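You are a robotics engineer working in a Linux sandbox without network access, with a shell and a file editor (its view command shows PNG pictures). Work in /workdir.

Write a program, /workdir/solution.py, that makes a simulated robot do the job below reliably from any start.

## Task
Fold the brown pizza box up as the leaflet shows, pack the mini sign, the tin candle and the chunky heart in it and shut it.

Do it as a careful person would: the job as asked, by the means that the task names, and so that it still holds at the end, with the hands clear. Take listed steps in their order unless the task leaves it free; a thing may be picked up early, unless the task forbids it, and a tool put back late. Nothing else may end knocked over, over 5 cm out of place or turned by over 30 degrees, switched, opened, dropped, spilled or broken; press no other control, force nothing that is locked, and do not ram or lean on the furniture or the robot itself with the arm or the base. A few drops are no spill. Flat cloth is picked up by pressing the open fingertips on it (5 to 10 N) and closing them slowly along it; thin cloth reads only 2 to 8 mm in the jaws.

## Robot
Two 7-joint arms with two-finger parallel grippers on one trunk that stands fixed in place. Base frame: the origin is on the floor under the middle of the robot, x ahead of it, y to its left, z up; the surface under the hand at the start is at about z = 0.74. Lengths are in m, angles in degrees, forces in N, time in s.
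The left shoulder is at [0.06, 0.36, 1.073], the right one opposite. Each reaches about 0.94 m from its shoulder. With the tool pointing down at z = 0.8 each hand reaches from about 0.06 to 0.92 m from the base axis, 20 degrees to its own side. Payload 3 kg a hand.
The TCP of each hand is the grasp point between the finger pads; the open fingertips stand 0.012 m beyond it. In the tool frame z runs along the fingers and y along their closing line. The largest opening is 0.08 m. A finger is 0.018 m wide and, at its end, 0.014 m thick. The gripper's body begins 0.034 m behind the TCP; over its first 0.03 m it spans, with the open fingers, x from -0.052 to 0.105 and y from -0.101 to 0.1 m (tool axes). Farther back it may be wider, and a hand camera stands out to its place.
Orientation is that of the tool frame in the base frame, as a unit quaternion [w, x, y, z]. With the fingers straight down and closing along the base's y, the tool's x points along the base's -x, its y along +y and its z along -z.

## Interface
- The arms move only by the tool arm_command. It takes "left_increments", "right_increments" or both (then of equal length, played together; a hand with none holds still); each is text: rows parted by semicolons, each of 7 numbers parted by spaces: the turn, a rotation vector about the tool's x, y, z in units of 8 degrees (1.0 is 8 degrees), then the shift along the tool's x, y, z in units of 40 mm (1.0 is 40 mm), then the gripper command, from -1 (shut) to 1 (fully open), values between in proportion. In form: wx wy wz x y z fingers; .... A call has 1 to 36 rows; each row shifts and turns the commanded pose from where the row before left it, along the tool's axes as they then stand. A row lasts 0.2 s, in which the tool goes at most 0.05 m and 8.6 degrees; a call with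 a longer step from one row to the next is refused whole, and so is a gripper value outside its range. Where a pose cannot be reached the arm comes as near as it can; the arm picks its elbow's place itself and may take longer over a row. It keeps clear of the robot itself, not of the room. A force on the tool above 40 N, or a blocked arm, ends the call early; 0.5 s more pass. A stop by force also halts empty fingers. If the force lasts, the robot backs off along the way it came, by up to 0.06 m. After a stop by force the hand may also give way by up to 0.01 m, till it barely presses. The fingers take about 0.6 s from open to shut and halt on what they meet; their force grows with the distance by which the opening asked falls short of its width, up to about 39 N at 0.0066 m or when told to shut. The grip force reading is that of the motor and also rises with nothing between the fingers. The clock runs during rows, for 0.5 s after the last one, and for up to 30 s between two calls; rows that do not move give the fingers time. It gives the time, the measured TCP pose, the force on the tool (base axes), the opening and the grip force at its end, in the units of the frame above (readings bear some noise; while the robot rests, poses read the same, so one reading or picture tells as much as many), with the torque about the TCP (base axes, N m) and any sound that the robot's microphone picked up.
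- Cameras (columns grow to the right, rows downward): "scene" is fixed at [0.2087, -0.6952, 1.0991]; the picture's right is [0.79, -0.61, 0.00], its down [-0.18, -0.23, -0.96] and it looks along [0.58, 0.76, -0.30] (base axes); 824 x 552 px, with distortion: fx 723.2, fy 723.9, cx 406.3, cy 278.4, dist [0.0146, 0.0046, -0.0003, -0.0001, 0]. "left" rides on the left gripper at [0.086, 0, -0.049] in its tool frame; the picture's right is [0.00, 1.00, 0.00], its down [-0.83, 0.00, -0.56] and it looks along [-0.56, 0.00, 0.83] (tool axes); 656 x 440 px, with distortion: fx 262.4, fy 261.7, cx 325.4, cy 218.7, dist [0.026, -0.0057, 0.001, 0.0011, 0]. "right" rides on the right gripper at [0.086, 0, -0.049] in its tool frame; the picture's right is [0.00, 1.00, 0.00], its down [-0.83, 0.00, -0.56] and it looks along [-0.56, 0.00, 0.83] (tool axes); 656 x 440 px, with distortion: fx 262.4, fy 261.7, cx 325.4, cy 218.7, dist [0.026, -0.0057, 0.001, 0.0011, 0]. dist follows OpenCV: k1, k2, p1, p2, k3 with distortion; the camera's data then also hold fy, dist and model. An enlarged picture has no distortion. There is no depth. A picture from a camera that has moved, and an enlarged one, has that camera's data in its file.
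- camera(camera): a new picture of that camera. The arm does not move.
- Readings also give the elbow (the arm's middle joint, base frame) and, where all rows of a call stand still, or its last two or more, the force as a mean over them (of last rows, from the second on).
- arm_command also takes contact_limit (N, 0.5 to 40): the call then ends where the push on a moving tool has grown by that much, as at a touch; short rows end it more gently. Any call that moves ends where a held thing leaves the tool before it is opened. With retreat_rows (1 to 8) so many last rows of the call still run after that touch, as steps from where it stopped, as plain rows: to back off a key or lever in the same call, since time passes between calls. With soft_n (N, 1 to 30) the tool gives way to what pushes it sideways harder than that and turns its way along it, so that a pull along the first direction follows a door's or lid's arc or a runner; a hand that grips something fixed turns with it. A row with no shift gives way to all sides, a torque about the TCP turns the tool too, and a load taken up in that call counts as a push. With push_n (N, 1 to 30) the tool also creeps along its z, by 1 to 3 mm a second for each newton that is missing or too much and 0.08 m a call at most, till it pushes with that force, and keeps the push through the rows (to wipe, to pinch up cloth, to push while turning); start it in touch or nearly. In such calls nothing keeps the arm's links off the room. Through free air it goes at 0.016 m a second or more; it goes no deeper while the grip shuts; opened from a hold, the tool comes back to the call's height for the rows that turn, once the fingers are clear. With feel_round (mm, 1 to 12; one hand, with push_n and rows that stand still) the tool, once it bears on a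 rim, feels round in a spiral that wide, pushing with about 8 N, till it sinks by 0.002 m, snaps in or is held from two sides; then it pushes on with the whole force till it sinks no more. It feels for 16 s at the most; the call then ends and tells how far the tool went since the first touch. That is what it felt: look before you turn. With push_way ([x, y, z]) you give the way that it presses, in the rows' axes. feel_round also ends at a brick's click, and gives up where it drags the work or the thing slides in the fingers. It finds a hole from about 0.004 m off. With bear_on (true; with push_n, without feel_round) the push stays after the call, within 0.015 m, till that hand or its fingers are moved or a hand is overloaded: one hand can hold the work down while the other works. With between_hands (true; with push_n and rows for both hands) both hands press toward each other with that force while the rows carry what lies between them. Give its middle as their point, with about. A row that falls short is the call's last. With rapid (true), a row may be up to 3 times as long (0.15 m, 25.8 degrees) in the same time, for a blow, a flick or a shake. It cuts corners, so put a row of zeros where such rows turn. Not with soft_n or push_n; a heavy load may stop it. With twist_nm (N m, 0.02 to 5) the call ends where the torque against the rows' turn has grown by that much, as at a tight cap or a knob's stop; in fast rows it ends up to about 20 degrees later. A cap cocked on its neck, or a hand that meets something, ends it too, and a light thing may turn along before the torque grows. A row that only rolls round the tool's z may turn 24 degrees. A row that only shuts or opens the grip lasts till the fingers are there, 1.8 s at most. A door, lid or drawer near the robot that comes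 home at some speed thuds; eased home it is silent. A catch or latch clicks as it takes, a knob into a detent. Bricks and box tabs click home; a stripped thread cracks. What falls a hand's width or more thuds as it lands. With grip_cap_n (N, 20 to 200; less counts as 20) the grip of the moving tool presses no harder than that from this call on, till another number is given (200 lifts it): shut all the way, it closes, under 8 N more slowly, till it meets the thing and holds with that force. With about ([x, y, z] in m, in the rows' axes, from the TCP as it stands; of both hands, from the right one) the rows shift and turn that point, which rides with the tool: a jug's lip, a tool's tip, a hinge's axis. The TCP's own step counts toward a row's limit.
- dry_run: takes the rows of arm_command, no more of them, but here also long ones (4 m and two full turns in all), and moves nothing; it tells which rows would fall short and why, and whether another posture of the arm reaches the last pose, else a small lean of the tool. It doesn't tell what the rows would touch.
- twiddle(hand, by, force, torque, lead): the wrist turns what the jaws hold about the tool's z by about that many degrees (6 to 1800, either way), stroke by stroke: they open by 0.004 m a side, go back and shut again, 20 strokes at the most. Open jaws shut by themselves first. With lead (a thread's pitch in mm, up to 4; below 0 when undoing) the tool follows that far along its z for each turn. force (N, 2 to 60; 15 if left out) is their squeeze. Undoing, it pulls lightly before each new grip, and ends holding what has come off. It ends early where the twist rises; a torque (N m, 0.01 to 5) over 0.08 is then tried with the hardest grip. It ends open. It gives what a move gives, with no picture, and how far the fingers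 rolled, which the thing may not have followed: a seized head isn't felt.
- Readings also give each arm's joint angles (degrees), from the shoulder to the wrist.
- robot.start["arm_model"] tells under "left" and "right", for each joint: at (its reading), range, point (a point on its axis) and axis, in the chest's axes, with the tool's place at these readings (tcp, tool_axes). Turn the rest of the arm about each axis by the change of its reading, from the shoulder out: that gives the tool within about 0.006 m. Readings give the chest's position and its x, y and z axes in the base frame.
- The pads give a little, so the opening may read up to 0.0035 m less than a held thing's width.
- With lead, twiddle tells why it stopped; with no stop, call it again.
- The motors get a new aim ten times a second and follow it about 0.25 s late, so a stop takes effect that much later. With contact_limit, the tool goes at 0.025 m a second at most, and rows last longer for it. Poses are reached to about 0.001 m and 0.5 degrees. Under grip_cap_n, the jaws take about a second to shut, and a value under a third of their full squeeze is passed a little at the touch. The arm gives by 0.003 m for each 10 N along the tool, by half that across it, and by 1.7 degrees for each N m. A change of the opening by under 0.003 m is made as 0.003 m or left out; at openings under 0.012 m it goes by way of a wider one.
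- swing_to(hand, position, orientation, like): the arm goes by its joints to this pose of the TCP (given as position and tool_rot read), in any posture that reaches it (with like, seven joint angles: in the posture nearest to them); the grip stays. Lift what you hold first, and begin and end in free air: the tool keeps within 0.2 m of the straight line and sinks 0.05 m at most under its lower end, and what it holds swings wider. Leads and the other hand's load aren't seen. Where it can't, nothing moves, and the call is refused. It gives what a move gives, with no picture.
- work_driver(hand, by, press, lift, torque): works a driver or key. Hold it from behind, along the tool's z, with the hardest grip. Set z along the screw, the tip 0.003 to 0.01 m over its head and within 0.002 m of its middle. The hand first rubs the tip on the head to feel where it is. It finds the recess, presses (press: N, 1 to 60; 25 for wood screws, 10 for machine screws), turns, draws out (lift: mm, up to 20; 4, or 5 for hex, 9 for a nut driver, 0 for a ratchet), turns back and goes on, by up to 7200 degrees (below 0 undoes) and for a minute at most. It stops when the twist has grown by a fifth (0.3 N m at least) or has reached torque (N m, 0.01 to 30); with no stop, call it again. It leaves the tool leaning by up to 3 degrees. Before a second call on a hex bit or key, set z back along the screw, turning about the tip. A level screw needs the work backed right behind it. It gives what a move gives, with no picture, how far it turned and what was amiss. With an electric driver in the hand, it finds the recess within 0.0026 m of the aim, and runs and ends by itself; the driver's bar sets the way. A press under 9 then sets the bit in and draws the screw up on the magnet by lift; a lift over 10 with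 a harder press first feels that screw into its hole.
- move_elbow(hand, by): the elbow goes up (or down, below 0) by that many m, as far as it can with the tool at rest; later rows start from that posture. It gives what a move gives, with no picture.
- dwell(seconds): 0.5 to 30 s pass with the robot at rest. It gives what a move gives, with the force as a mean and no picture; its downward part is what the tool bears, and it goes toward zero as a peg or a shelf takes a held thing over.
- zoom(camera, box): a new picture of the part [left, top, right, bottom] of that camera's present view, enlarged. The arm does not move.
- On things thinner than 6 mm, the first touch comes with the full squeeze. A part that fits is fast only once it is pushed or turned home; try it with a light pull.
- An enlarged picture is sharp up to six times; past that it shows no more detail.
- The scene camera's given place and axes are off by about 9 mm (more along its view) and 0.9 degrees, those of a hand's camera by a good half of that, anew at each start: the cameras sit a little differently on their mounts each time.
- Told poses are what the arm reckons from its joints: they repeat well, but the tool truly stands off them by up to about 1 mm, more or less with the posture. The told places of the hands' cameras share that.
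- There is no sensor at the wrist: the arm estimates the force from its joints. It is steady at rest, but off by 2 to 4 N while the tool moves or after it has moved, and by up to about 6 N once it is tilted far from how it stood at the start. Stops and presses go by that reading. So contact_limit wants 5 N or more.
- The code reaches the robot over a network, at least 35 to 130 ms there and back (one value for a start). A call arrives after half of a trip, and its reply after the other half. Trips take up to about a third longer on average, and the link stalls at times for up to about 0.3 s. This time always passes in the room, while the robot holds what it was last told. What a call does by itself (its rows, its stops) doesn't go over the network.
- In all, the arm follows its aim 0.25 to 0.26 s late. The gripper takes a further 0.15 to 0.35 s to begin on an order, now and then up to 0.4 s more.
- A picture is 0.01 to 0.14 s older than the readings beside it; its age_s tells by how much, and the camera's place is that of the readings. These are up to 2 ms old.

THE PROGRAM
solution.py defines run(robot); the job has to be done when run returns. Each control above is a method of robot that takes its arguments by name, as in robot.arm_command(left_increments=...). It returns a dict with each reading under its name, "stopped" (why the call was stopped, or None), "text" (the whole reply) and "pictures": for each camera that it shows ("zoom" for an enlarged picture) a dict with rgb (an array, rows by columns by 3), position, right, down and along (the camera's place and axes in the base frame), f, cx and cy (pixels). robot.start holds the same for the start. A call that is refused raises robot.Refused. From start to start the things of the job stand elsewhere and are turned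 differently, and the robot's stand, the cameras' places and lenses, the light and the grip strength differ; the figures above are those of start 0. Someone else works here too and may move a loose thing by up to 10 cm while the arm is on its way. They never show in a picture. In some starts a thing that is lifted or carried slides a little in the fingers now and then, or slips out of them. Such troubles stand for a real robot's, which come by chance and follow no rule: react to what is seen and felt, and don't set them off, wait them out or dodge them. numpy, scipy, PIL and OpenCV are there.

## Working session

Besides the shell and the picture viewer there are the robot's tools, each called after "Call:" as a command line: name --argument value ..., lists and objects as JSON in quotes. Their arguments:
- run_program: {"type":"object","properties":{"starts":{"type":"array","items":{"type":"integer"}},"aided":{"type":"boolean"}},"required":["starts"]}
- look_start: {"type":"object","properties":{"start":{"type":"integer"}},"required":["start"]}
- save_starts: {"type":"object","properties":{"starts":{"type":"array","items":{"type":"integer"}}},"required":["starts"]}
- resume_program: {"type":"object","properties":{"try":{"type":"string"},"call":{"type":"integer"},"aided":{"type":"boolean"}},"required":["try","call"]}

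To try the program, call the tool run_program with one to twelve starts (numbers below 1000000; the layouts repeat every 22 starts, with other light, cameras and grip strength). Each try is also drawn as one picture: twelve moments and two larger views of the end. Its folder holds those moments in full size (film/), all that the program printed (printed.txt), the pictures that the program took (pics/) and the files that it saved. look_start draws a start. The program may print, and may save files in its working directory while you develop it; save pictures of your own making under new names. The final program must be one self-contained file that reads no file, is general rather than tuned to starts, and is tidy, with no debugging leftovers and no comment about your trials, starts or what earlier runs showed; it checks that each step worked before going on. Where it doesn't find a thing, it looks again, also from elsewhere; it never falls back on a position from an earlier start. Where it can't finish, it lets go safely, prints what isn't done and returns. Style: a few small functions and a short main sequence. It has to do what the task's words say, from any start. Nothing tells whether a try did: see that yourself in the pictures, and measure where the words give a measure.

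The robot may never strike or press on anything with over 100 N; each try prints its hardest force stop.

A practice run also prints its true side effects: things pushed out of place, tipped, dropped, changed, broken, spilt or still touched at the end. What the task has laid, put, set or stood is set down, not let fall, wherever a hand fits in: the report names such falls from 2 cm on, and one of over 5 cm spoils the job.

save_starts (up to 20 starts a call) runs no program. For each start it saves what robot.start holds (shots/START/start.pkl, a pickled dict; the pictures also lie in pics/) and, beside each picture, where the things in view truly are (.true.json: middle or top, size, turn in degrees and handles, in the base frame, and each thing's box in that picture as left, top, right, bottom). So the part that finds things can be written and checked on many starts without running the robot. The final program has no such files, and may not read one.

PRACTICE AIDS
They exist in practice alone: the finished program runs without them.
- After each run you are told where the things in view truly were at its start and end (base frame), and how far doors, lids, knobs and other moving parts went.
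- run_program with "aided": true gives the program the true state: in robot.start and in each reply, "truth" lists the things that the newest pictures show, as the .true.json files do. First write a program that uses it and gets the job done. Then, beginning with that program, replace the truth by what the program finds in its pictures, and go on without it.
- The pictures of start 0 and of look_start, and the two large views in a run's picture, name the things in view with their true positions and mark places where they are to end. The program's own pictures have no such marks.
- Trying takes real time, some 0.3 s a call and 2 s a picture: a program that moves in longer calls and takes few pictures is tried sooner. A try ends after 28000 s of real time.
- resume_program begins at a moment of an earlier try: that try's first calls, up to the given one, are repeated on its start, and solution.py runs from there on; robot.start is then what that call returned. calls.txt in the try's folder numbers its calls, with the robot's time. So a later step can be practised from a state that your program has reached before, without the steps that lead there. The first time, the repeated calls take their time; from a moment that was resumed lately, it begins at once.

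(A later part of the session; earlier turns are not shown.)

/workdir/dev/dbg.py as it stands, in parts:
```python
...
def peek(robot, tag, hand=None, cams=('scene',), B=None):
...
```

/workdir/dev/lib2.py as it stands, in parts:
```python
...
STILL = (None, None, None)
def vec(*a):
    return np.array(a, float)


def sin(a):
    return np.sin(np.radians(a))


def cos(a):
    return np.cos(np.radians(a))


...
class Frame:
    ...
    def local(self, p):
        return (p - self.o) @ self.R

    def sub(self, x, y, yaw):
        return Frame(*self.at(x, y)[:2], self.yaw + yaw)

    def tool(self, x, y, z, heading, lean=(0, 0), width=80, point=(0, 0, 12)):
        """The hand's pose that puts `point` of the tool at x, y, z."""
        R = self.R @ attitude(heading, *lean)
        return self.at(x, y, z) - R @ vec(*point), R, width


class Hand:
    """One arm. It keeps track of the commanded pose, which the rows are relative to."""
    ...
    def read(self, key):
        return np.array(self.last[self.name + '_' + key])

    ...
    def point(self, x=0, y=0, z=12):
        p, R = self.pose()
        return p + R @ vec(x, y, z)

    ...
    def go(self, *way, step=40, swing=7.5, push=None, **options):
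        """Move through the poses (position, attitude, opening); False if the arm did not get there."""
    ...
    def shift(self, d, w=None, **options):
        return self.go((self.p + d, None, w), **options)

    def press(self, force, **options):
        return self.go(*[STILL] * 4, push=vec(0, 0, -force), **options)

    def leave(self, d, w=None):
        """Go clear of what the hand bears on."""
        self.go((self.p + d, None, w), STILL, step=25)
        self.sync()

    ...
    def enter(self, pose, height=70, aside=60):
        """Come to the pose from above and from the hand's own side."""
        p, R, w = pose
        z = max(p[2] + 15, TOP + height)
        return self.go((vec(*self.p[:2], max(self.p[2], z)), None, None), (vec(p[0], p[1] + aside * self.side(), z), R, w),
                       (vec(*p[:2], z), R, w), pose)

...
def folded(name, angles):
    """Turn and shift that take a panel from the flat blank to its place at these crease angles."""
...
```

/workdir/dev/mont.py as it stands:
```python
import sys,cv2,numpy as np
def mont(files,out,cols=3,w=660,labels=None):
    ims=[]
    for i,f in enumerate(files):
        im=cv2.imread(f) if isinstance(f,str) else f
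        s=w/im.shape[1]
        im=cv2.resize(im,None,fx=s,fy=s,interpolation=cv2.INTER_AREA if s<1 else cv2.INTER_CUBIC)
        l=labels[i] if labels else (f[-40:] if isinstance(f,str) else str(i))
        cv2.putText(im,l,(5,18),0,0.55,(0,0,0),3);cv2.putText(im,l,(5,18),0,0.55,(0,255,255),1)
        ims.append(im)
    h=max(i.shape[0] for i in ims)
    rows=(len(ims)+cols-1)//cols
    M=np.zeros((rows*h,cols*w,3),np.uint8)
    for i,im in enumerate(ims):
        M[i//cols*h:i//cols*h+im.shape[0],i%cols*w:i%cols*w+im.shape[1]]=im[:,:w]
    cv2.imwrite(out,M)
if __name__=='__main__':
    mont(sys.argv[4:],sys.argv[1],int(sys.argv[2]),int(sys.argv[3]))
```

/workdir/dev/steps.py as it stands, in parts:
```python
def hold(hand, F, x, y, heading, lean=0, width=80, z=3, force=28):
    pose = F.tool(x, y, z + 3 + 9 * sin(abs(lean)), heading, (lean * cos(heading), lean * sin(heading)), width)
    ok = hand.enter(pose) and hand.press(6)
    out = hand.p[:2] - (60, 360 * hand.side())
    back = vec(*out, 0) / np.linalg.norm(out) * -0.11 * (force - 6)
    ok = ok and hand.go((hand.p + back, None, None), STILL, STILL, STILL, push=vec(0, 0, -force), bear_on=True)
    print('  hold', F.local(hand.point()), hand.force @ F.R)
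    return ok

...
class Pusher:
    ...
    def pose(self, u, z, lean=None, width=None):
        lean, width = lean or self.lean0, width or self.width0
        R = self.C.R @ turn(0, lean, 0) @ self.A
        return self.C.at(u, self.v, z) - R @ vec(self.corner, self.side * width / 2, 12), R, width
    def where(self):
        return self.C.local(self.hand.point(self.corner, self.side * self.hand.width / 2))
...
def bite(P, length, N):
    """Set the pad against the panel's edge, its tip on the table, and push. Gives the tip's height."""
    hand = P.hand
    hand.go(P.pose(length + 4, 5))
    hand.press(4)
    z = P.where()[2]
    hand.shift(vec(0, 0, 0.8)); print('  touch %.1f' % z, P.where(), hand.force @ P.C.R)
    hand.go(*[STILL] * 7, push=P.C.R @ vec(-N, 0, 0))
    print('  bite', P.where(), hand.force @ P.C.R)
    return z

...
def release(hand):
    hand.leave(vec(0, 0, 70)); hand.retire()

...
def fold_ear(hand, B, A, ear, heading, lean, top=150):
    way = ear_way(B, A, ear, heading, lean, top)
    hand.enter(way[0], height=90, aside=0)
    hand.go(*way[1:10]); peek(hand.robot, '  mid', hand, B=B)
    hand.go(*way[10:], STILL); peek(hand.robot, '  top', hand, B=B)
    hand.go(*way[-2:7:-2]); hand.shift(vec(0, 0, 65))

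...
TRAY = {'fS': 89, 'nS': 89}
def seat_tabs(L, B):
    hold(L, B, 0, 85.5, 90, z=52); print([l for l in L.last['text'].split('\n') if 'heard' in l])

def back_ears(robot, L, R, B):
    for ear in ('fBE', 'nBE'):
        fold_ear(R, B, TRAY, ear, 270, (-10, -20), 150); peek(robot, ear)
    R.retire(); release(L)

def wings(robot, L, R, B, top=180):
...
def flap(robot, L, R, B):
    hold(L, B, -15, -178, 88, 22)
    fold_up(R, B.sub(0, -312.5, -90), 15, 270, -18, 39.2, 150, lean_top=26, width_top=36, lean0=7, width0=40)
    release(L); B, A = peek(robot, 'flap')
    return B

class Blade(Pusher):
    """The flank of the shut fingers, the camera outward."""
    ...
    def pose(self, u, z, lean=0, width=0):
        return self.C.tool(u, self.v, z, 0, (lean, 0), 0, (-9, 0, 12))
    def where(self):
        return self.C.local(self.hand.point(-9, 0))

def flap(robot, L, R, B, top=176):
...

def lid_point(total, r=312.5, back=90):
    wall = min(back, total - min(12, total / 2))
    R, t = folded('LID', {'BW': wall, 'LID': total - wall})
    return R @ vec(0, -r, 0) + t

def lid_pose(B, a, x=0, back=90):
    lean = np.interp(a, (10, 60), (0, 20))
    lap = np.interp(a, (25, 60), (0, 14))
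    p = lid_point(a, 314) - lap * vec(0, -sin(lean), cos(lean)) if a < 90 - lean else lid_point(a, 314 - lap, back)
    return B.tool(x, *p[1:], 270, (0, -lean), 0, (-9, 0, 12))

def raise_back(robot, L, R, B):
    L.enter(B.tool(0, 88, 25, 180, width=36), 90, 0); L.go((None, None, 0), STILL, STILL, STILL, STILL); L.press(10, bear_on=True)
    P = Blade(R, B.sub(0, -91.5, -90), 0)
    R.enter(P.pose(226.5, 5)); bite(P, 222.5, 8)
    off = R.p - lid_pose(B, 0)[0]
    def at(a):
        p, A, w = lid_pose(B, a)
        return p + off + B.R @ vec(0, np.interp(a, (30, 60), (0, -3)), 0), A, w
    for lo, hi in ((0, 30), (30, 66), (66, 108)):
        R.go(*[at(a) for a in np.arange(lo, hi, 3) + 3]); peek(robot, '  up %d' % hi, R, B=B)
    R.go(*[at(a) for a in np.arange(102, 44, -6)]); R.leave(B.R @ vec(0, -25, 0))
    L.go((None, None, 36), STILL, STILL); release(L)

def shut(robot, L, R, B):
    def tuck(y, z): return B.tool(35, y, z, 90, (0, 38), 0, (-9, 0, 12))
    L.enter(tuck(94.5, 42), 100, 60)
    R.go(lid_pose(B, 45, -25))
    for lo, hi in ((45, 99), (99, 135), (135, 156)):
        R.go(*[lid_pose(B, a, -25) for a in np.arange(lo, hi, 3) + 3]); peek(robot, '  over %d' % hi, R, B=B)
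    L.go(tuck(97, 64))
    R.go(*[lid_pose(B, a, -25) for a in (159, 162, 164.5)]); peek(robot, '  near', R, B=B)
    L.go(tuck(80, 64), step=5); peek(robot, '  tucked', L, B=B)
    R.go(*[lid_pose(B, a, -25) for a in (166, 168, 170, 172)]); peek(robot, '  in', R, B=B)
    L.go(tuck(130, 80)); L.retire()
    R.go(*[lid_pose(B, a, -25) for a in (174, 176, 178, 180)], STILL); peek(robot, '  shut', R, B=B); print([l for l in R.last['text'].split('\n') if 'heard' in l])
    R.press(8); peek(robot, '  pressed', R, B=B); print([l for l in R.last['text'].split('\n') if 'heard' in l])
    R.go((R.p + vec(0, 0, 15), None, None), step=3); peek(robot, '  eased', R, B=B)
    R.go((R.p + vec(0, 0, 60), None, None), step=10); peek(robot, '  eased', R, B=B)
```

View /workdir/start0/pics/000_scene.png

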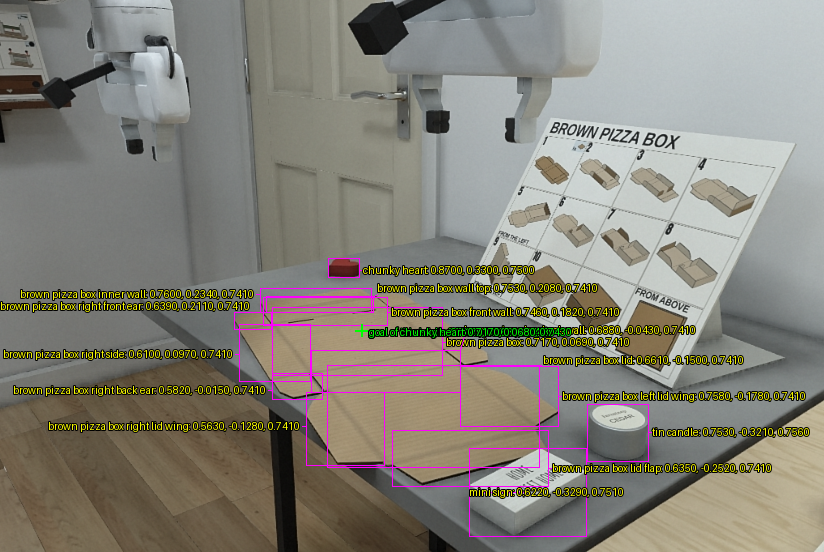

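```bash
cd /workdir; python - <<'E'
s=open('dev/steps.py').read()
i=s.index('def lid_point'); j=s.index('def shut(')
s=s[:i]+'''def lid_point(total, r=312.5, back=90):
    wall = min(back, total - min(18, total))
    R, t = folded('LID', {'BW': wall, 'LID': total - wall})
    return R @ vec(0, -r, 0) + t

def lid_pose(B, a, x=0, back=90):
    lean = np.interp(a, (10, 35), (8, 20))
    lap = np.interp(a, (10, 60, 100, 150), (20, 28, 28, 14))
    p = lid_point(a, 311) - lap * vec(0, -sin(lean), cos(lean)) if a < 90 - lean else lid_point(a, 311 - lap, back)
    return B.tool(x, *p[1:], 270, (0, -lean), 0, (-9, 0, 12))

def raise_back(robot, L, R, B):
    L.enter(B.tool(0, 88, 25, 180, width=36), 90, 0); L.go((None, None, 0), STILL, STILL, STILL, STILL); L.press(10, bear_on=True)
    P = Blade(R, B.sub(0, -91.5, -90), 0)
    R.enter(P.pose(226.5, 5)); bite(P, 222.5, 8)
    p = R.p - B.R @ lid_point(0)
    R.go(*[(p + B.R @ lid_point(a), None, None) for a in np.arange(3, 28, 3)]); peek(robot, '  first', R, B=B)
    R.go((p + B.R @ lid_point(12), None, None), step=10); R.leave(B.R @ vec(0, -20, 0)); peek(robot, '  rest', R, B=B)
    p, A, w = lid_pose(B, 9)
    R.go((p + B.R @ vec(0, -15, 0), A, w), (p, A, w), step=10)
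    for lo, hi in ((9, 30), (30, 66), (66, 108)):
        R.go(*[lid_pose(B, a) for a in np.arange(lo, hi, 3) + 3]); peek(robot, '  up %d' % hi, R, B=B)
    R.go(*[lid_pose(B, a) for a in np.arange(102, 44, -6)]); R.leave(B.R @ vec(0, -25, 0))
    L.go((None, None, 36), STILL, STILL); release(L)

'''+s[j:]
open('dev/steps.py','w').write(s)
E
sh dev/mk <<'E'
def run(robot):
    L,R=Hand(robot,'left'),Hand(robot,'right')
    B,A=peek(robot,'begin')
    raise_back(robot,L,R,B)
    B,A=peek(robot,'back')
    shut(robot,L,R,B)
E
```

```text
(no output)
```

Call:
resume_program --try "063_start6" --call 234 --aided true

```text
start 6: the program ran to its end; ended at 407 s after 52 calls; force stops 0; side effects: none; picture: runs/065_start6/film.png
truly, at the start (base frame, m): brown pizza box middle [0.574, 0.095, 0.741], turned -177.0 degrees; mini sign middle [0.618, -0.327, 0.751], turned -92.0 degrees; brown pizza box inside top [0.574, 0.094, 0.743], turned -177.0 degrees; tin candle middle [0.844, -0.317, 0.756], turned -105.0 degrees; chunky heart middle [0.659, 0.348, 0.75], turned 83.0 degrees; brown pizza box front wall middle [0.567, 0.211, 0.741], turned to -0.0 degrees (shut 90.0, open 0.0); brown pizza box wall top middle [0.566, 0.238, 0.741], turned to -0.0 degrees (shut 90.0, open 0.0); brown pizza box inner wall middle [0.564, 0.265, 0.741], turned to 0.0 degrees (shut 90.0, open 0.0); brown pizza box left front ear middle [0.678, 0.219, 0.741], turned to -0.0 degrees (shut 90.0, open 0.0); brown pizza box left side middle [0.684, 0.102, 0.741], turned to 0.0 degrees (shut 90.0, open 0.0); brown pizza box right front ear middle [0.457, 0.206, 0.741], turned to -0.0 degrees (shut 90.0, open 0.0); brown pizza box right lid wing middle [0.486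, -0.139, 0.741], turned to 0.0 degrees (shut 90.0, open 0.0); brown pizza box right side middle [0.463, 0.089, 0.741], turned to -0.0 degrees (shut 90.0, open 0.0); brown pizza box lid flap middle [0.593, -0.236, 0.741], turned to 0.0 degrees (shut 90.0, open 0.0); brown pizza box lid middle [0.587, -0.131, 0.741], turned to 0.0 degrees (shut 90.0, open 0.0); brown pizza box back wall middle [0.58, -0.02, 0.741], turned to -0.0 degrees (shut 90.0, open 0.0)
truly, at the end (base frame, m): brown pizza box middle [0.554, 0.102, 0.742], turned -180.0 degrees; mini sign middle [0.618, -0.327, 0.751], turned -92.0 degrees; brown pizza box inside top [0.554, 0.1, 0.743], turned -180.0 degrees; tin candle middle [0.844, -0.317, 0.756], turned -105.0 degrees; chunky heart middle [0.659, 0.348, 0.75], turned 83.0 degrees; brown pizza box wall top middle [0.553, 0.191, 0.79], turned to 89.2 degrees (shut 90.0, open 0.0); brown pizza box inner wall middle [0.553, 0.187, 0.766], turned to 89.9 degrees (shut 90.0, open 0.0); brown pizza box right front ear middle [0.496, 0.19, 0.766], turned to 89.6 degrees (shut 90.0, open 0.0); brown pizza box front wall middle [0.553, 0.194, 0.766], turned to 89.4 degrees (shut 90.0, open 0.0); brown pizza box right side middle [0.467, 0.101, 0.766], turned to 89.2 degrees (shut 90.0, open 0.0); brown pizza box left side middle [0.641, 0.102, 0.766], turned to 89.2 degrees (shut 90.0, open 0.0); brown pizza box right back ear middle [0.494, 0.009, 0.766], turned to 79.7 degrees (shut 90.0, open 0.0); brown pizza box left back ear middle [0.615, 0.007, 0.766], turned to 75.8 degrees (shut 90.0, open 0.0); brown pizza box back wall middle [0.554, -0.014, 0.742], turned to -0.2 degrees (shut 90.0, open 0.0); brown pizza box right lid wing middle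 [0.473, -0.128, 0.761], turned to 91.2 degrees (shut 90.0, open 0.0); brown pizza box lid middle [0.555, -0.124, 0.742], turned to 0.3 degrees (shut 90.0, open 0.0)
truly, parts that move: brown pizza box front wall turns from 90 (shut) to 0 (open) degrees: -0 at the start, -0 to 90.3 on the way, 89.4 at the end; brown pizza box wall top turns from 90 (shut) to 0 (open) degrees: -0 at the start, -0 to 90.6 on the way, 89.2 at the end; brown pizza box inner wall turns from 90 (shut) to 0 (open) degrees: 0 at the start, 0 to 90.3 on the way, 89.9 at the end; brown pizza box left front ear turns from 90 (shut) to 0 (open) degrees: -0 at the start, -0 to -0 on the way, -0 at the end; brown pizza box left side turns from 90 (shut) to 0 (open) degrees: 0 at the start, 0 to 89.3 on the way, 89.2 at the end; brown pizza box right front ear turns from 90 (shut) to 0 (open) degrees: -0 at the start, -0 to 89.6 on the way, 89.6 at the end; brown pizza box right lid wing turns from 90 (shut) to 0 (open) degrees: 0 at the start, 0 to 91.3 on the way, 91.2 at the end; brown pizza box right side turns from 90 (shut) to 0 (open) degrees: -0 at the start, -0 to 89.3 on the way, 89.2 at the end
begin | fS=89 nS=89 fBE=76 nBE=80 FW=89 WT=91 IW=88 FLAP=91 | 552.6 102.8 0.2  
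  touch 0.3 [227.3  -1.    0.4] [-2.  -0.2  2.1]
  bite [223.   -0.4   0.4] [ 7.5 -1.1  5.2]
  first | IW=90 BW=11 LID=16 fW=92 nW=91 FLAP=94 | 553.6 103.4 0.3  | tip [  -0.  -302.7   86.2] F [-0.1 -3.6  0.3] w 0.0
  rest | BW=-0 LID=0 FLAP=91 | 553.6 103.2 0.2  | tip [  -0.4 -335.6   35.6] F [ 1.2  1.5 -0.6] w 0.0
  up 30 |  | 553.5 103.1 0.1  | tip [   0.1 -289.2   71.1] F [-0.8  0.7 -1.2] w 0.0
  up 66 |  | 553.5 103.1 0.1  | tip [  -0.  -194.3  164.1] F [-1.4  1.7  0.2] w 0.0
  up 108 |  | 553.6 102.6 0.3  | tip [ -0.3 -57.  184.6] F [-0.1  1.2  1.1] w 0.0
back | WT=89 | 553.6 102.4 0.3  
  over 99 |  | 553.6 101.8 0.3  | tip [-25.3 -86.  186.7] F [-0.4  1.8 -0.3] w 0.0
  over 135 |  | 553.6 101.8 0.3  | tip [-25.8   7.4 154.2] F [-0.7  1.3  0. ] w 0.0
  over 156 |  | 553.6 101.8 0.3  | tip [-25.9  43.2 110. ] F [-0.9  1.7  0.4] w 0.0
  near |  | 553.6 101.8 0.3  | tip [-26.1  50.9  88. ] F [-0.6  2.8  1.5] w 0.0
  tucked |  | 553.6 101.8 0.3  | tip [34.9 87.  58.2] F [ 1.6  2.3 -1.7] w 0.0
  in |  | 553.6 101.8 0.3  | tip [-26.1  55.9  69. ] F [-1.1  0.7  0.7] w 0.0
  shut |  | 553.6 101.8 0.3  | tip [-26.   57.   46.7] F [-0.3  1.1  1.8] w 0.0
[]
  pressed |  | 553.6 101.8 0.3  | tip [-26.3  57.   38.2] F [-0.4  1.4  1.2] w 0.0
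[]
  eased |  | 553.6 101.8 0.3  | tip [-25.8  57.1  53.2] F [-1.3  1.8 -0.6] w 0.0
  eased |  | 553.6 101.8 0.3  | tip [-26.7  56.7 112.8] F [ 0.1  0.9 -0.6] w 0.0
```

```bash
cd /workdir; python - <<'E'
s=open('dev/steps.py').read()
i=s.index('def lid_point'); j=s.index('def shut(')
s=s[:i]+'''def lid_point(total, r=312.5, back=90):
    wall = min(back, total - min(18, total / 2))
    R, t = folded('LID', {'BW': wall, 'LID': total - wall})
    return R @ vec(0, -r, 0) + t

def lid_pose(B, a, x=0, back=90):
    lean = np.interp(a, (6, 30), (0, 20))
    lap = np.interp(a, (22, 48, 100, 150), (0, 24, 28, 14))
    p = lid_point(a, 314) - lap * vec(0, -sin(lean), cos(lean)) if a < 90 - lean else lid_point(a, 314 - lap, back)
    return B.tool(x, *p[1:], 270, (0, -lean), 0, (-9, 0, 12))

def raise_back(robot, L, R, B):
    L.enter(B.tool(0, 88, 25, 180, width=36), 90, 0); L.go((None, None, 0), STILL, STILL, STILL, STILL); L.press(10, bear_on=True)
    P = Blade(R, B.sub(0, -91.5, -90), 0)
    R.enter(P.pose(226.5, 5)); bite(P, 222.5, 8)
    off = R.p - lid_pose(B, 0)[0]
    def at(a):
        p, A, w = lid_pose(B, a)
        return p + off, A, w
    for lo, hi in ((0, 21), (21, 30), (30, 42), (42, 66), (66, 108)):
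        R.go(*[at(a) for a in np.arange(lo, hi, 3) + 3]); peek(robot, '  up %d' % hi, R, B=B)
    R.go(*[at(a) for a in np.arange(102, 44, -6)]); R.leave(B.R @ vec(0, -25, 0))
    L.go((None, None, 36), STILL, STILL); release(L)

'''+s[j:]
s=s.replace("fold_ear(R, B, TRAY, ear, 270, (-10, -20), 150)","fold_ear(R, B, TRAY, ear, 270, (-10, -20), 182)")
open('dev/steps.py','w').write(s)
E
tail -12 runs/061_start6/solution.py
sh dev/mk <<'E'
def run(robot):
    L,R=Hand(robot,'left'),Hand(robot,'right')
    B,A=peek(robot,'begin')
    seat_tabs(L,B)
    back_ears(robot,L,R,B)
    B,A=peek(robot,'ears')
    B=wings(robot,L,R,B)
    raise_back(robot,L,R,B)
    B,A=peek(robot,'back')
    shut(robot,L,R,B)
E
```

```text
    hold(L, B, -15, -178, 88, 22)
    fold_up(R, B.sub(0, -312.5, -90), 15, 270, -18, 39.2, 150, lean_top=26, width_top=30, lean0=7, width0=30)
    release(L); B, A = peek(robot, 'flap')
    return B
def run(robot):
    L, R = Hand(robot, 'left'), Hand(robot, 'right')
    B, A = peek(robot, 'begin')
    R.go((vec(560, -250, 880), None, None))
    seat_tabs(L, B); peek(robot, 'seated')
    back_ears(robot, L, R, B)
    B, A = peek(robot, 'ears')
    wings(robot, L, R, B)
```

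Call:
resume_program --try "059_start6" --call 144 --aided true

```text
start 6: the program ran to its end; ended at 400 s after 138 calls; force stops 3, the hardest at 40 N; side effects: none; picture: runs/066_start6/film.png
truly, at the start (base frame, m): brown pizza box middle [0.574, 0.095, 0.741], turned -177.0 degrees; mini sign middle [0.618, -0.327, 0.751], turned -92.0 degrees; brown pizza box inside top [0.574, 0.094, 0.743], turned -177.0 degrees; tin candle middle [0.844, -0.317, 0.756], turned -105.0 degrees; chunky heart middle [0.659, 0.348, 0.75], turned 83.0 degrees; brown pizza box front wall middle [0.567, 0.211, 0.741], turned to -0.0 degrees (shut 90.0, open 0.0); brown pizza box wall top middle [0.566, 0.238, 0.741], turned to -0.0 degrees (shut 90.0, open 0.0); brown pizza box inner wall middle [0.564, 0.265, 0.741], turned to 0.0 degrees (shut 90.0, open 0.0); brown pizza box left front ear middle [0.678, 0.219, 0.741], turned to -0.0 degrees (shut 90.0, open 0.0); brown pizza box left side middle [0.684, 0.102, 0.741], turned to 0.0 degrees (shut 90.0, open 0.0); brown pizza box right front ear middle [0.457, 0.206, 0.741], turned to -0.0 degrees (shut 90.0, open 0.0); brown pizza box right lid wing middle [0.486, -0.139, 0.741], turned to 0.0 degrees (shut 90.0, open 0.0); brown pizza box right side middle [0.463, 0.089, 0.741], turned to -0.0 degrees (shut 90.0, open 0.0); brown pizza box lid flap middle [0.593, -0.236, 0.741], turned to 0.0 degrees (shut 90.0, open 0.0); brown pizza box lid middle [0.587, -0.131, 0.741], turned to 0.0 degrees (shut 90.0, open 0.0); brown pizza box back wall middle [0.58, -0.02, 0.741], turned to -0.0 degrees (shut 90.0, open 0.0)
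truly, at the end (base frame, m): brown pizza box middle [0.545, 0.139, 0.741], turned 178.0 degrees; mini sign middle [0.618, -0.327, 0.751], turned -92.0 degrees; brown pizza box inside top [0.545, 0.137, 0.743], turned 178.0 degrees; tin candle middle [0.844, -0.317, 0.756], turned -105.0 degrees; chunky heart middle [0.659, 0.348, 0.75], turned 83.0 degrees; brown pizza box wall top middle [0.548, 0.227, 0.79], turned to 89.5 degrees (shut 90.0, open 0.0); brown pizza box inner wall middle [0.548, 0.224, 0.766], turned to 89.6 degrees (shut 90.0, open 0.0); brown pizza box front wall middle [0.548, 0.231, 0.766], turned to 89.4 degrees (shut 90.0, open 0.0); brown pizza box right front ear middle [0.49, 0.229, 0.766], turned to 89.6 degrees (shut 90.0, open 0.0); brown pizza box right side middle [0.458, 0.142, 0.766], turned to 89.2 degrees (shut 90.0, open 0.0); brown pizza box left front ear middle [0.606, 0.225, 0.766], turned to 89.6 degrees (shut 90.0, open 0.0); brown pizza box left side middle [0.632, 0.136, 0.766], turned to 89.2 degrees (shut 90.0, open 0.0); brown pizza box right back ear middle [0.482, 0.052, 0.766], turned to 88.6 degrees (shut 90.0, open 0.0); brown pizza box left back ear middle [0.601, 0.049, 0.766], turned to 90.0 degrees (shut 90.0, open 0.0); brown pizza box back wall middle [0.541, 0.023, 0.742], turned to 0.0 degrees (shut 90.0, open 0.0); brown pizza box lid middle [0.537, -0.087, 0.741], turned to -0.0 degrees (shut 90.0, open 0.0)
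truly, parts that move: brown pizza box front wall turns from 90 (shut) to 0 (open) degrees: -0 at the start, -0 to 90.5 on the way, 89.4 at the end; brown pizza box wall top turns from 90 (shut) to 0 (open) degrees: -0 at the start, -0 to 90.9 on the way, 89.5 at the end; brown pizza box inner wall turns from 90 (shut) to 0 (open) degrees: 0 at the start, 0 to 102 on the way, 89.6 at the end; brown pizza box left front ear turns from 90 (shut) to 0 (open) degrees: -0 at the start, -0 to 89.6 on the way, 89.6 at the end; brown pizza box left side turns from 90 (shut) to 0 (open) degrees: 0 at the start, 0 to 89.4 on the way, 89.2 at the end; brown pizza box right front ear turns from 90 (shut) to 0 (open) degrees: -0 at the start, -0 to 90.2 on the way, 89.6 at the end; brown pizza box right lid wing turns from 90 (shut) to 0 (open) degrees: 0 at the start, 0 to 172 on the way, 91 at the end; brown pizza box right side turns from 90 (shut) to 0 (open) degrees: -0 at the start, -0 to 89.4 on the way, 89.2 at the end
 | 545.6 102.1 -4.0  
  top pad [ -37.9 -271.2    8.8] F [-3.7 -0.6 12.2] | fW=172 | 545.6 102.1 -4.0  
far wing | fFE=90 | 545.4 102.6 -4.2  
  hold [  18.5 -166.8    6.3] [-1.1  1.2 27.3]
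  45 pad [ 24.8 270.   18.2] F [ 4.4 -0.9 -3.4] | fW=91 nW=43 | 545.0 101.8 -3.7  
  top pad [-33.  269.6   8.1] F [ 2.8  0.7 13.7] | nW=172 | 544.9 101.8 -3.4  
near wing | nW=91 | 544.6 102.4 -3.5  
  hold [   0.  -178.5    5.9] [-1.5  1.3 27.7]
   STOP right stopped in row 4 (right hand): the force on the tool passed its limit at 40 N (the readings are from after the
   STOP right stopped in row 1 (right hand): the force on the tool passed its limit at 40 N (the readings are from after the
  touch 0.4 [44.1 25.5  0.4] [-0.8 -0.4  0.9]
  bite [10.4 26.   0.6] [ 0.1 -0.9 -0.6]
  lifted pad [ 4.9 25.4 20.1] F [-1.6  0.7  0.6] |  | 543.8 132.1 -2.5  
  touch 0.3 [43.2 24.4  0.3] [-0.8  0.2  0.5]
  bite [ 2.2 24.6  0.5] [-1.2  0.4  0.5]
  45 pad [-9.6 24.7 25.9] F [-1.3 -0.4  0. ] | FLAP=1 | 543.4 140.4 -2.3  
  top pad [-63.4  24.8   9.3] F [-1.6 -1.1  4. ] |  | 543.6 140.1 -2.1  
flap |  | 543.6 140.2 -2.1  
  touch 3.3 [227.2  -0.4   3.3] [-1.1  0.6  0.2]
  bite [213.5   0.1   3.3] [ 1.9 -0.3  1.9]
  up 21 | IW=90 FLAP=0 | 544.6 139.4 -2.2  | tip [  -0.1 -301.2   72.5] F [-0.9  0.7 -1.2] w 0.0
  up 30 |  | 544.6 139.4 -2.2  | tip [   0.2 -286.3   92.6] F [-1.1  1.9 -1.6] w 0.0
  up 42 |  | 544.7 139.1 -2.0  | tip [  -0.2 -259.1  119.3] F [-1.5  0.2 -0.6] w 0.0
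  up 66 |  | 544.7 139.1 -2.0  | tip [  -0.5 -186.   171.7] F [-0.3  1.4 -1.4] w 0.0
  up 108 |  | 544.8 139.2 -1.9  | tip [ -0.1 -46.5 191.4] F [-0.5  0.9 -0.2] w 0.0
back | WT=90 | 545.0 139.3 -1.9  
  over 99 |  | 544.8 138.8 -1.9  | tip [-24.1 -86.1 189.5] F [-0.9  1.3 -0.8] w 0.0
  over 135 |  | 544.8 138.8 -1.9  | tip [-24.3   9.6 157.2] F [-0.5  1.3 -0.3] w 0.0
  over 156 |  | 544.8 138.8 -1.9  | tip [-24.8  46.3 112.3] F [-0.7  0.6  0.1] w 0.0
  near |  | 544.8 138.8 -1.9  | tip [-24.   54.1  90.1] F [0.7 0.8 1.2] w 0.0
  tucked |  | 544.8 138.8 -1.9  | tip [35.5 87.7 58.5] F [ 0.8  1.2 -1.1] w 0.0
  in |  | 544.8 138.8 -1.9  | tip [-23.6  59.   69.9] F [-0.9  1.3  1.3] w 0.0
  shut |  | 544.8 138.8 -1.9  | tip [-23.9  60.6  46.5] F [-1.   1.9  0.7] w 0.0
[]
  pressed |  | 544.8 138.8 -1.9  | tip [-24.4  60.6  35.3] F [-0.8  1.   0.1] w 0.0
[]
  eased |  | 544.8 138.8 -1.9  | tip [-24.5  60.8  50.2] F [-1.5  2.4 -0.2] w 0.0
  eased |  | 544.8 138.8 -1.9  | tip [-24.2  60.2 109.7] F [-0.2  1.5  0.5] w 0.0
```

```bash
cd /workdir; head -40 runs/066_start6/printed.txt; cat runs/066_start6/calls.txt | sed -n 144,235p | awk '{printf "%s:%s ", $1, substr($4,1,3)}'
```

```text
begin | fS=88 nS=88 nFE=90 fBE=-13 FW=90 WT=77 IW=102 | 551.2 102.8 0.6  
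  hold [ 1.  84.7 51.4] [-2.7 -1.2 29.2]
[]
  mid | fBE=84 nBE=-10 WT=90 IW=89 | 551.2 102.4 0.5  | tip [  43.1 -104.    25.2] F [-0.7 -0.1 -0.6] w 0.0
  top | fBE=172 | 553.4 103.4 1.6  | tip [ 69.7 -45.2  24.8] F [-7.4 -2.3  0.7] w 0.0
fBE | fBE=90 | 553.4 103.4 1.6  
  mid | fS=89 nS=89 nBE=84 FW=90 | 553.2 103.2 1.3  | tip [ -44.7 -102.9   25.5] F [-0.4 -0.7 -0.5] w 0.0
   STOP right stopped in row 9 (left hand): the force on the tool passed its limit at 40 N (the readings are from after the 
  top | nBE=162 FW=89 | 543.6 103.6 -2.9  | tip [-65.  -47.3  28. ] F [-1.1  2.2  0.8] w 0.0
nBE | nBE=89 | 543.6 103.6 -2.9  
ears |  | 543.7 103.7 -2.8  
  hold [ -18.9 -203.8    6.5] [-1.6  2.4 28.1]
  touch 0.9 [  43.4 -271.2    1. ] [-2.5  1.1  3.1]
  bite [  37.4 -273.4    1.2] [13.6 -0.2  0.1]
  lifted pad [  25.2 -271.3   19.6] F [ 0.2  1.6 -0.4] | fW=9 | 545.0 102.6 -3.7  
  touch 0.8 [  44.1 -271.4    0.8] [-0.4  2.7  2.9]
  bite [  35.2 -272.4    3.6] [14.3  1.7  1. ]
  45 pad [  20.6 -272.4   27.2] F [ 5.2  0.9 -1.7] | fW=54 | 545.6 102.1 -4.0  
  top pad [ -37.9 -271.2    8.8] F [-3.7 -0.6 12.2] | fW=172 | 545.6 102.1 -4.0  
far wing | fFE=90 | 545.4 102.6 -4.2  
  hold [  18.5 -166.8    6.3] [-1.1  1.2 27.3]
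  45 pad [ 24.8 270.   18.2] F [ 4.4 -0.9 -3.4] | fW=91 nW=43 | 545.0 101.8 -3.7  
  top pad [-33.  269.6   8.1] F [ 2.8  0.7 13.7] | nW=172 | 544.9 101.8 -3.4  
near wing | nW=91 | 544.6 102.4 -3.5  
  hold [   0.  -178.5    5.9] [-1.5  1.3 27.7]
   STOP right stopped in row 4 (right hand): the force on the tool passed its limit at 40 N (the readings are from after the
   STOP right stopped in row 1 (right hand): the force on the tool passed its limit at 40 N (the readings are from after the
  touch 0.4 [44.1 25.5  0.4] [-0.8 -0.4  0.9]
  bite [10.4 26.   0.6] [ 0.1 -0.9 -0.6]
  lifted pad [ 4.9 25.4 20.1] F [-1.6  0.7  0.6] |  | 543.8 132.1 -2.5  
  touch 0.3 [43.2 24.4  0.3] [-0.8  0.2  0.5]
  bite [ 2.2 24.6  0.5] [-1.2  0.4  0.5]
  45 pad [-9.6 24.7 25.9] F [-1.3 -0.4  0. ] | FLAP=1 | 543.4 140.4 -2.3  
  top pad [-63.4  24.8   9.3] F [-1.6 -1.1  4. ] |  | 543.6 140.1 -2.1  
flap |  | 543.6 140.2 -2.1  
  touch 3.3 [227.2  -0.4   3.3] [-1.1  0.6  0.2]
  bite [213.5   0.1   3.3] [ 1.9 -0.3  1.9]
  up 21 | IW=90 FLAP=0 | 544.6 139.4 -2.2  | tip [  -0.1 -301.2   72.5] F [-0.9  0.7 -1.2] w 0.0
  up 30 |  | 544.6 139.4 -2.2  | tip [   0.2 -286.3   92.6] F [-1.1  1.9 -1.6] w 0.0
  up 42 |  | 544.7 139.1 -2.0  | tip [  -0.2 -259.1  119.3] F [-1.5  0.2 -0.6] w 0.0
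144:cam 145:cam 146:arm 147:arm 148:arm 149:arm 150:arm 151:cam 152:arm 153:cam 154:arm 155:arm 156:cam 157:arm 158:arm 159:cam 160:arm 161:cam 162:arm 163:arm 164:cam 165:arm 166:arm 167:arm 168:cam 169:arm 170:arm 171:arm 172:arm 173:arm 174:arm 175:arm 176:arm 177:arm 178:cam 179:arm 180:arm 181:arm 182:arm 183:arm 184:arm 185:cam 186:arm 187:cam 188:arm 189:arm 190:arm 191:arm 192:arm 193:cam 194:arm 195:arm 196:arm 197:arm 198:arm 199:arm 200:cam 201:arm 202:cam 203:arm 204:arm 205:arm 206:arm 207:arm 208:cam 209:arm 210:arm 211:arm 212:arm 213:arm 214:arm 215:arm 216:arm 217:arm 218:cam 219:arm 220:arm 221:arm 222:arm 223:arm 224:arm 225:cam 226:arm 227:cam 228:arm 229:arm 230:arm 231:arm 232:arm 233:cam 234:arm 235:arm 
```

View /workdir/runs/066_start6/film.png

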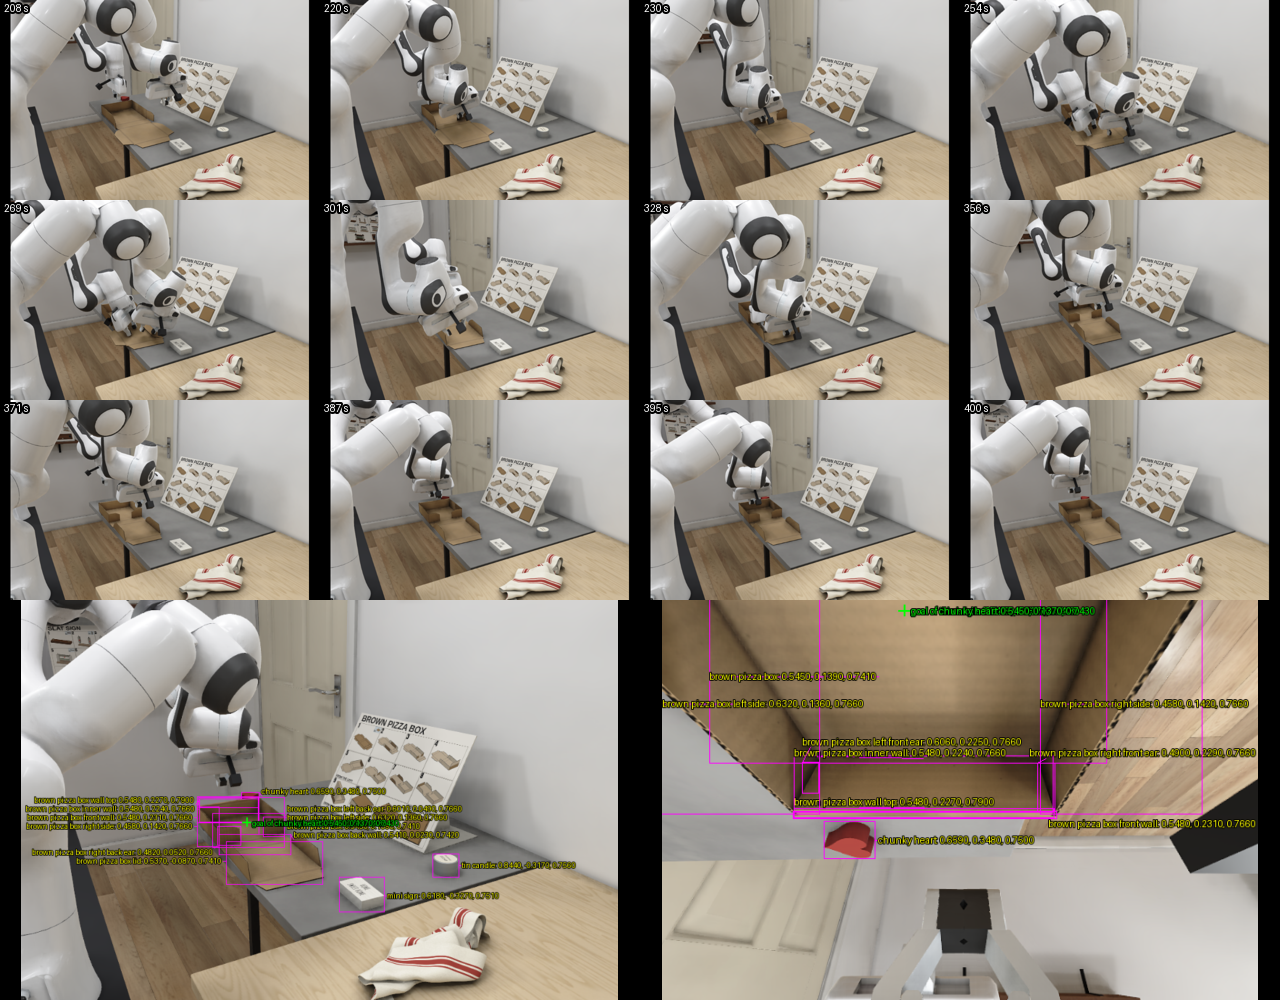

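```bash
cd /workdir; ls runs/066_start6/film; sed -n 208,230p runs/066_start6/calls.txt; python dev/mont.py /tmp/m.png 2 800 $(ls runs/066_start6/film/* | sed -n 5,6p)
```

```text
00_208s.png
01_220s.png
02_230s.png
03_254s.png
04_269s.png
05_301s.png
06_328s.png
07_356s.png
08_371s.png
09_387s.png
10_395s.png
11_400s.png
208 300.7 s camera
209 302.9 s arm_command
210 304.3 s arm_command
211 305.7 s arm_command
212 308.9 s arm_command
213 309.7 s arm_command
214 311.3 s arm_command
215 312.1 s arm_command
216 314.1 s arm_command
217 315.7 s arm_command
218 315.8 s camera
219 316.8 s arm_command
220 317.8 s arm_command
221 319.2 s arm_command
222 320.0 s arm_command
223 322.0 s arm_command
224 324.4 s arm_command
225 324.5 s camera
226 328.1 s arm_command
227 328.2 s camera
228 329.8 s arm_command
229 331.0 s arm_command
230 332.6 s arm_command
```

View /tmp/m.png

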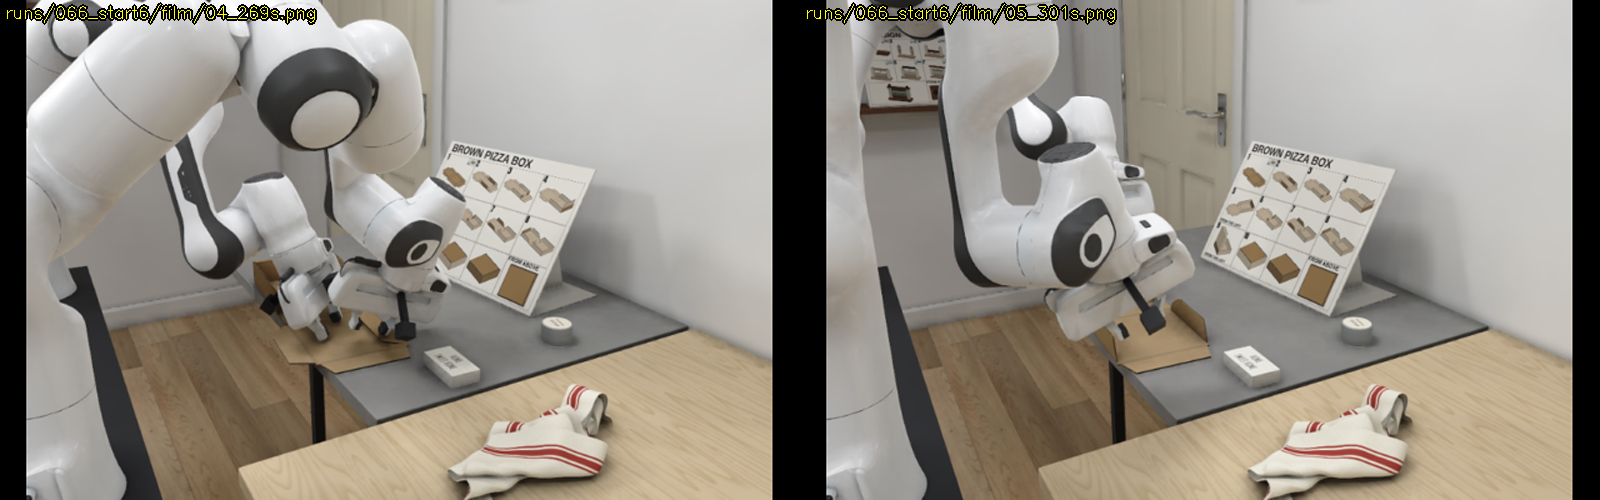

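```bash
cd /workdir; python - <<'E'
s=open('dev/lib2.py').read()
s=s.replace('''    def leave(self, d, w=None):''','''    def touch(self, depth=9):
        """Sink slowly until the fingers meet something."""
        self.go((self.p - vec(0, 0, depth), None, None), step=0.5, contact_limit=6)
        return bool(self.last['stopped'])

    def leave(self, d, w=None):''')
open('dev/lib2.py','w').write(s)
s=open('dev/steps.py').read()
s=s.replace('''    hand.press(4)
    z = P.where()[2]
    hand.shift(vec(0, 0, 0.8));''','''    hand.touch()
    z = P.where()[2]; print('  met', P.where(), hand.force)
    hand.shift(vec(0, 0, 0.5));''')
s=s.replace("ok = hand.enter(pose) and hand.press(6)","ok = hand.enter(pose) and hand.touch(); print('  met', F.local(hand.point()), hand.force)")
s=s.replace("(-10, -20), 182)","(-10, -20), 174)")
open('dev/steps.py','w').write(s)
E
sh dev/mk <<'E'
def run(robot):
    L,R=Hand(robot,'left'),Hand(robot,'right')
    B,A=peek(robot,'begin')
    B=flap(robot,L,R,B)
    raise_back(robot,L,R,B)
    B,A=peek(robot,'back')
    shut(robot,L,R,B)
E
```

```text
(no output)
```

Call:
resume_program --try "066_start6" --call 208 --aided true

```text
start 6: the program ran to its end; ended at 408 s after 75 calls; force stops 1, the hardest at 40 N; side effects: none; picture: runs/067_start6/film.png
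truly, at the start (base frame, m): brown pizza box middle [0.574, 0.095, 0.741], turned -177.0 degrees; mini sign middle [0.618, -0.327, 0.751], turned -92.0 degrees; brown pizza box inside top [0.574, 0.094, 0.743], turned -177.0 degrees; tin candle middle [0.844, -0.317, 0.756], turned -105.0 degrees; chunky heart middle [0.659, 0.348, 0.75], turned 83.0 degrees; brown pizza box front wall middle [0.567, 0.211, 0.741], turned to -0.0 degrees (shut 90.0, open 0.0); brown pizza box wall top middle [0.566, 0.238, 0.741], turned to -0.0 degrees (shut 90.0, open 0.0); brown pizza box inner wall middle [0.564, 0.265, 0.741], turned to 0.0 degrees (shut 90.0, open 0.0); brown pizza box left front ear middle [0.678, 0.219, 0.741], turned to -0.0 degrees (shut 90.0, open 0.0); brown pizza box left side middle [0.684, 0.102, 0.741], turned to 0.0 degrees (shut 90.0, open 0.0); brown pizza box right front ear middle [0.457, 0.206, 0.741], turned to -0.0 degrees (shut 90.0, open 0.0); brown pizza box right lid wing middle [0.486, -0.139, 0.741], turned to 0.0 degrees (shut 90.0, open 0.0); brown pizza box right side middle [0.463, 0.089, 0.741], turned to -0.0 degrees (shut 90.0, open 0.0); brown pizza box lid flap middle [0.593, -0.236, 0.741], turned to 0.0 degrees (shut 90.0, open 0.0); brown pizza box lid middle [0.587, -0.131, 0.741], turned to 0.0 degrees (shut 90.0, open 0.0); brown pizza box back wall middle [0.58, -0.02, 0.741], turned to -0.0 degrees (shut 90.0, open 0.0)
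truly, at the end (base frame, m): brown pizza box middle [0.545, 0.105, 0.742], turned 177.0 degrees; mini sign middle [0.618, -0.327, 0.751], turned -92.0 degrees; brown pizza box inside top [0.545, 0.103, 0.743], turned 177.0 degrees; tin candle middle [0.844, -0.317, 0.756], turned -105.0 degrees; chunky heart middle [0.659, 0.348, 0.75], turned 83.0 degrees; brown pizza box wall top middle [0.549, 0.193, 0.79], turned to 89.7 degrees (shut 90.0, open 0.0); brown pizza box inner wall middle [0.549, 0.189, 0.766], turned to 89.5 degrees (shut 90.0, open 0.0); brown pizza box right front ear middle [0.492, 0.196, 0.766], turned to 89.6 degrees (shut 90.0, open 0.0); brown pizza box front wall middle [0.549, 0.197, 0.766], turned to 89.4 degrees (shut 90.0, open 0.0); brown pizza box right side middle [0.458, 0.109, 0.766], turned to 89.3 degrees (shut 90.0, open 0.0); brown pizza box left side middle [0.632, 0.101, 0.766], turned to 89.3 degrees (shut 90.0, open 0.0); brown pizza box right back ear middle [0.481, 0.019, 0.766], turned to 88.9 degrees (shut 90.0, open 0.0); brown pizza box left back ear middle [0.601, 0.014, 0.766], turned to 90.3 degrees (shut 90.0, open 0.0); brown pizza box back wall middle [0.54, -0.011, 0.742], turned to -0.3 degrees (shut 90.0, open 0.0); brown pizza box right lid wing middle [0.454, -0.105, 0.796], turned to 91.0 degrees (shut 90.0, open 0.0); brown pizza box lid middle [0.535, -0.113, 0.778], turned to 25.0 degrees (shut 90.0, open 0.0)
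truly, parts that move: brown pizza box front wall turns from 90 (shut) to 0 (open) degrees: -0 at the start, -0 to 90.5 on the way, 89.4 at the end; brown pizza box wall top turns from 90 (shut) to 0 (open) degrees: -0 at the start, -0 to 90.9 on the way, 89.7 at the end; brown pizza box inner wall turns from 90 (shut) to 0 (open) degrees: 0 at the start, 0 to 102 on the way, 89.5 at the end; brown pizza box left front ear turns from 90 (shut) to 0 (open) degrees: -0 at the start, -0 to 89.7 on the way, 89.7 at the end; brown pizza box left side turns from 90 (shut) to 0 (open) degrees: 0 at the start, 0 to 89.4 on the way, 89.3 at the end; brown pizza box right front ear turns from 90 (shut) to 0 (open) degrees: -0 at the start, -0 to 90.2 on the way, 89.6 at the end; brown pizza box right lid wing turns from 90 (shut) to 0 (open) degrees: 0 at the start, 0 to 172 on the way, 91 at the end; brown pizza box right side turns from 90 (shut) to 0 (open) degrees: -0 at the start, -0 to 89.4 on the way, 89.3 at the end
sked; the commanded pose now l
  met [   0.1 -177.9    6.7] [ 0.8 -1.1  0.5]
  hold [   0.2 -178.1    6. ] [-3.7  2.8 28.2]
   STOP right stopped in row 14 (right hand): the force on the tool changed by as much as was asked; the commanded pose now 
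  met [44.  24.   0.7] [0.3 0.9 0.7]
  touch 0.7 [43.6 25.2  0.9] [-1.1 -0.1 -1.3]
  bite [38.4 26.7  0.5] [15.6 -0.   0. ]
  lifted pad [32.3 26.5 22.3] F [16.2 -0.2  5.7] | fW=91 FLAP=33 | 544.1 103.8 -3.3  
   STOP right stopped in row 14 (right hand): the force on the tool changed by as much as was asked; the commanded pose now 
  met [43.7 24.9  0.2] [-0.3  1.4  1.6]
  touch 0.2 [43.7 24.9  0.2] [-1.8 -0.4  1.8]
  bite [36.6 26.2  1.1] [15.6 -1.6  1.3]
  45 pad [19.2 26.4 26.7] F [ 4.1 -1.5  1. ] | FLAP=56 | 543.7 104.3 -3.0  
  top pad [-34.2  25.6  11.1] F [ 3.8 -2.9  9.5] | FLAP=172 | 543.7 104.3 -3.0  
flap | fFE=90 | 543.4 104.6 -2.9  
   STOP right stopped in row 14 (right hand): the force on the tool changed by as much as was asked; the commanded pose now 
  met [226.5   0.2   0.5] [0.8 2.2 0.2]
  touch 0.5 [226.5   0.3   0.5] [-2.1  0.7  0.2]
  bite [220.5   1.1   0.6] [7.9 0.2 1.1]
  up 21 | IW=90 LID=12 FLAP=93 | 544.7 106.1 -2.7  | tip [   0.8 -307.2   70.8] F [ 0.  -0.6 -0.6] w 0.0
  up 30 | LID=31 FLAP=91 | 544.7 106.1 -2.7  | tip [   0.8 -292.7   91.4] F [-0.2 -5.7  2.1] w 0.0
  up 42 | LID=46 | 544.9 106.4 -2.8  | tip [   1.6 -267.6  121. ] F [ -3.8 -11.8  12.6] w 0.0
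  up 66 | LID=70 | 544.6 106.4 -2.9  | tip [   1.1 -191.2  169.9] F [-1.3 -0.2  0.8] w 0.0
  up 108 |  | 545.2 105.2 -2.6  | tip [  1.6 -50.3 187.9] F [-0.8  1.9  0.5] w 0.0
back | WT=90 LID=25 | 545.0 104.7 -2.5  
  over 99 |  | 545.2 104.8 -2.6  | tip [-25.7 -86.8 190.9] F [-0.7  1.5 -0.7] w 0.0
  over 135 |  | 545.2 104.8 -2.6  | tip [-26.7   8.6 158. ] F [-0.9  0.7 -0.7] w 0.0
  over 156 |  | 545.2 104.8 -2.6  | tip [-27.   45.1 113.2] F [-0.5  0.4  0.7] w 0.0
  near |  | 545.2 104.8 -2.6  | tip [-26.7  53.6  91. ] F [-0.9  1.4  0.9] w 0.0
  tucked |  | 545.2 104.8 -2.6  | tip [34.2 87.7 58.4] F [ 1.5  1.7 -0.8] w 0.0
  in |  | 545.2 104.8 -2.6  | tip [-27.3  57.9  70.8] F [-1.6  2.1  0.8] w 0.0
  shut |  | 545.2 104.8 -2.6  | tip [-27.6  59.9  48.5] F [-0.7  1.9 -0.2] w 0.0
[]
  pressed |  | 545.2 104.8 -2.6  | tip [-27.4  59.5  35.8] F [-0.7  1.7 -0.2] w 0.0
[]
  eased |  | 545.2 104.8 -2.6  | tip [-27.1  59.5  50.8] F [-1.9  2.4 -1.3] w 0.0
  eased |  | 545.2 104.8 -2.6  | tip [-26.6  58.9 110.3] F [-0.5  1.8 -0.8] w 0.0
```

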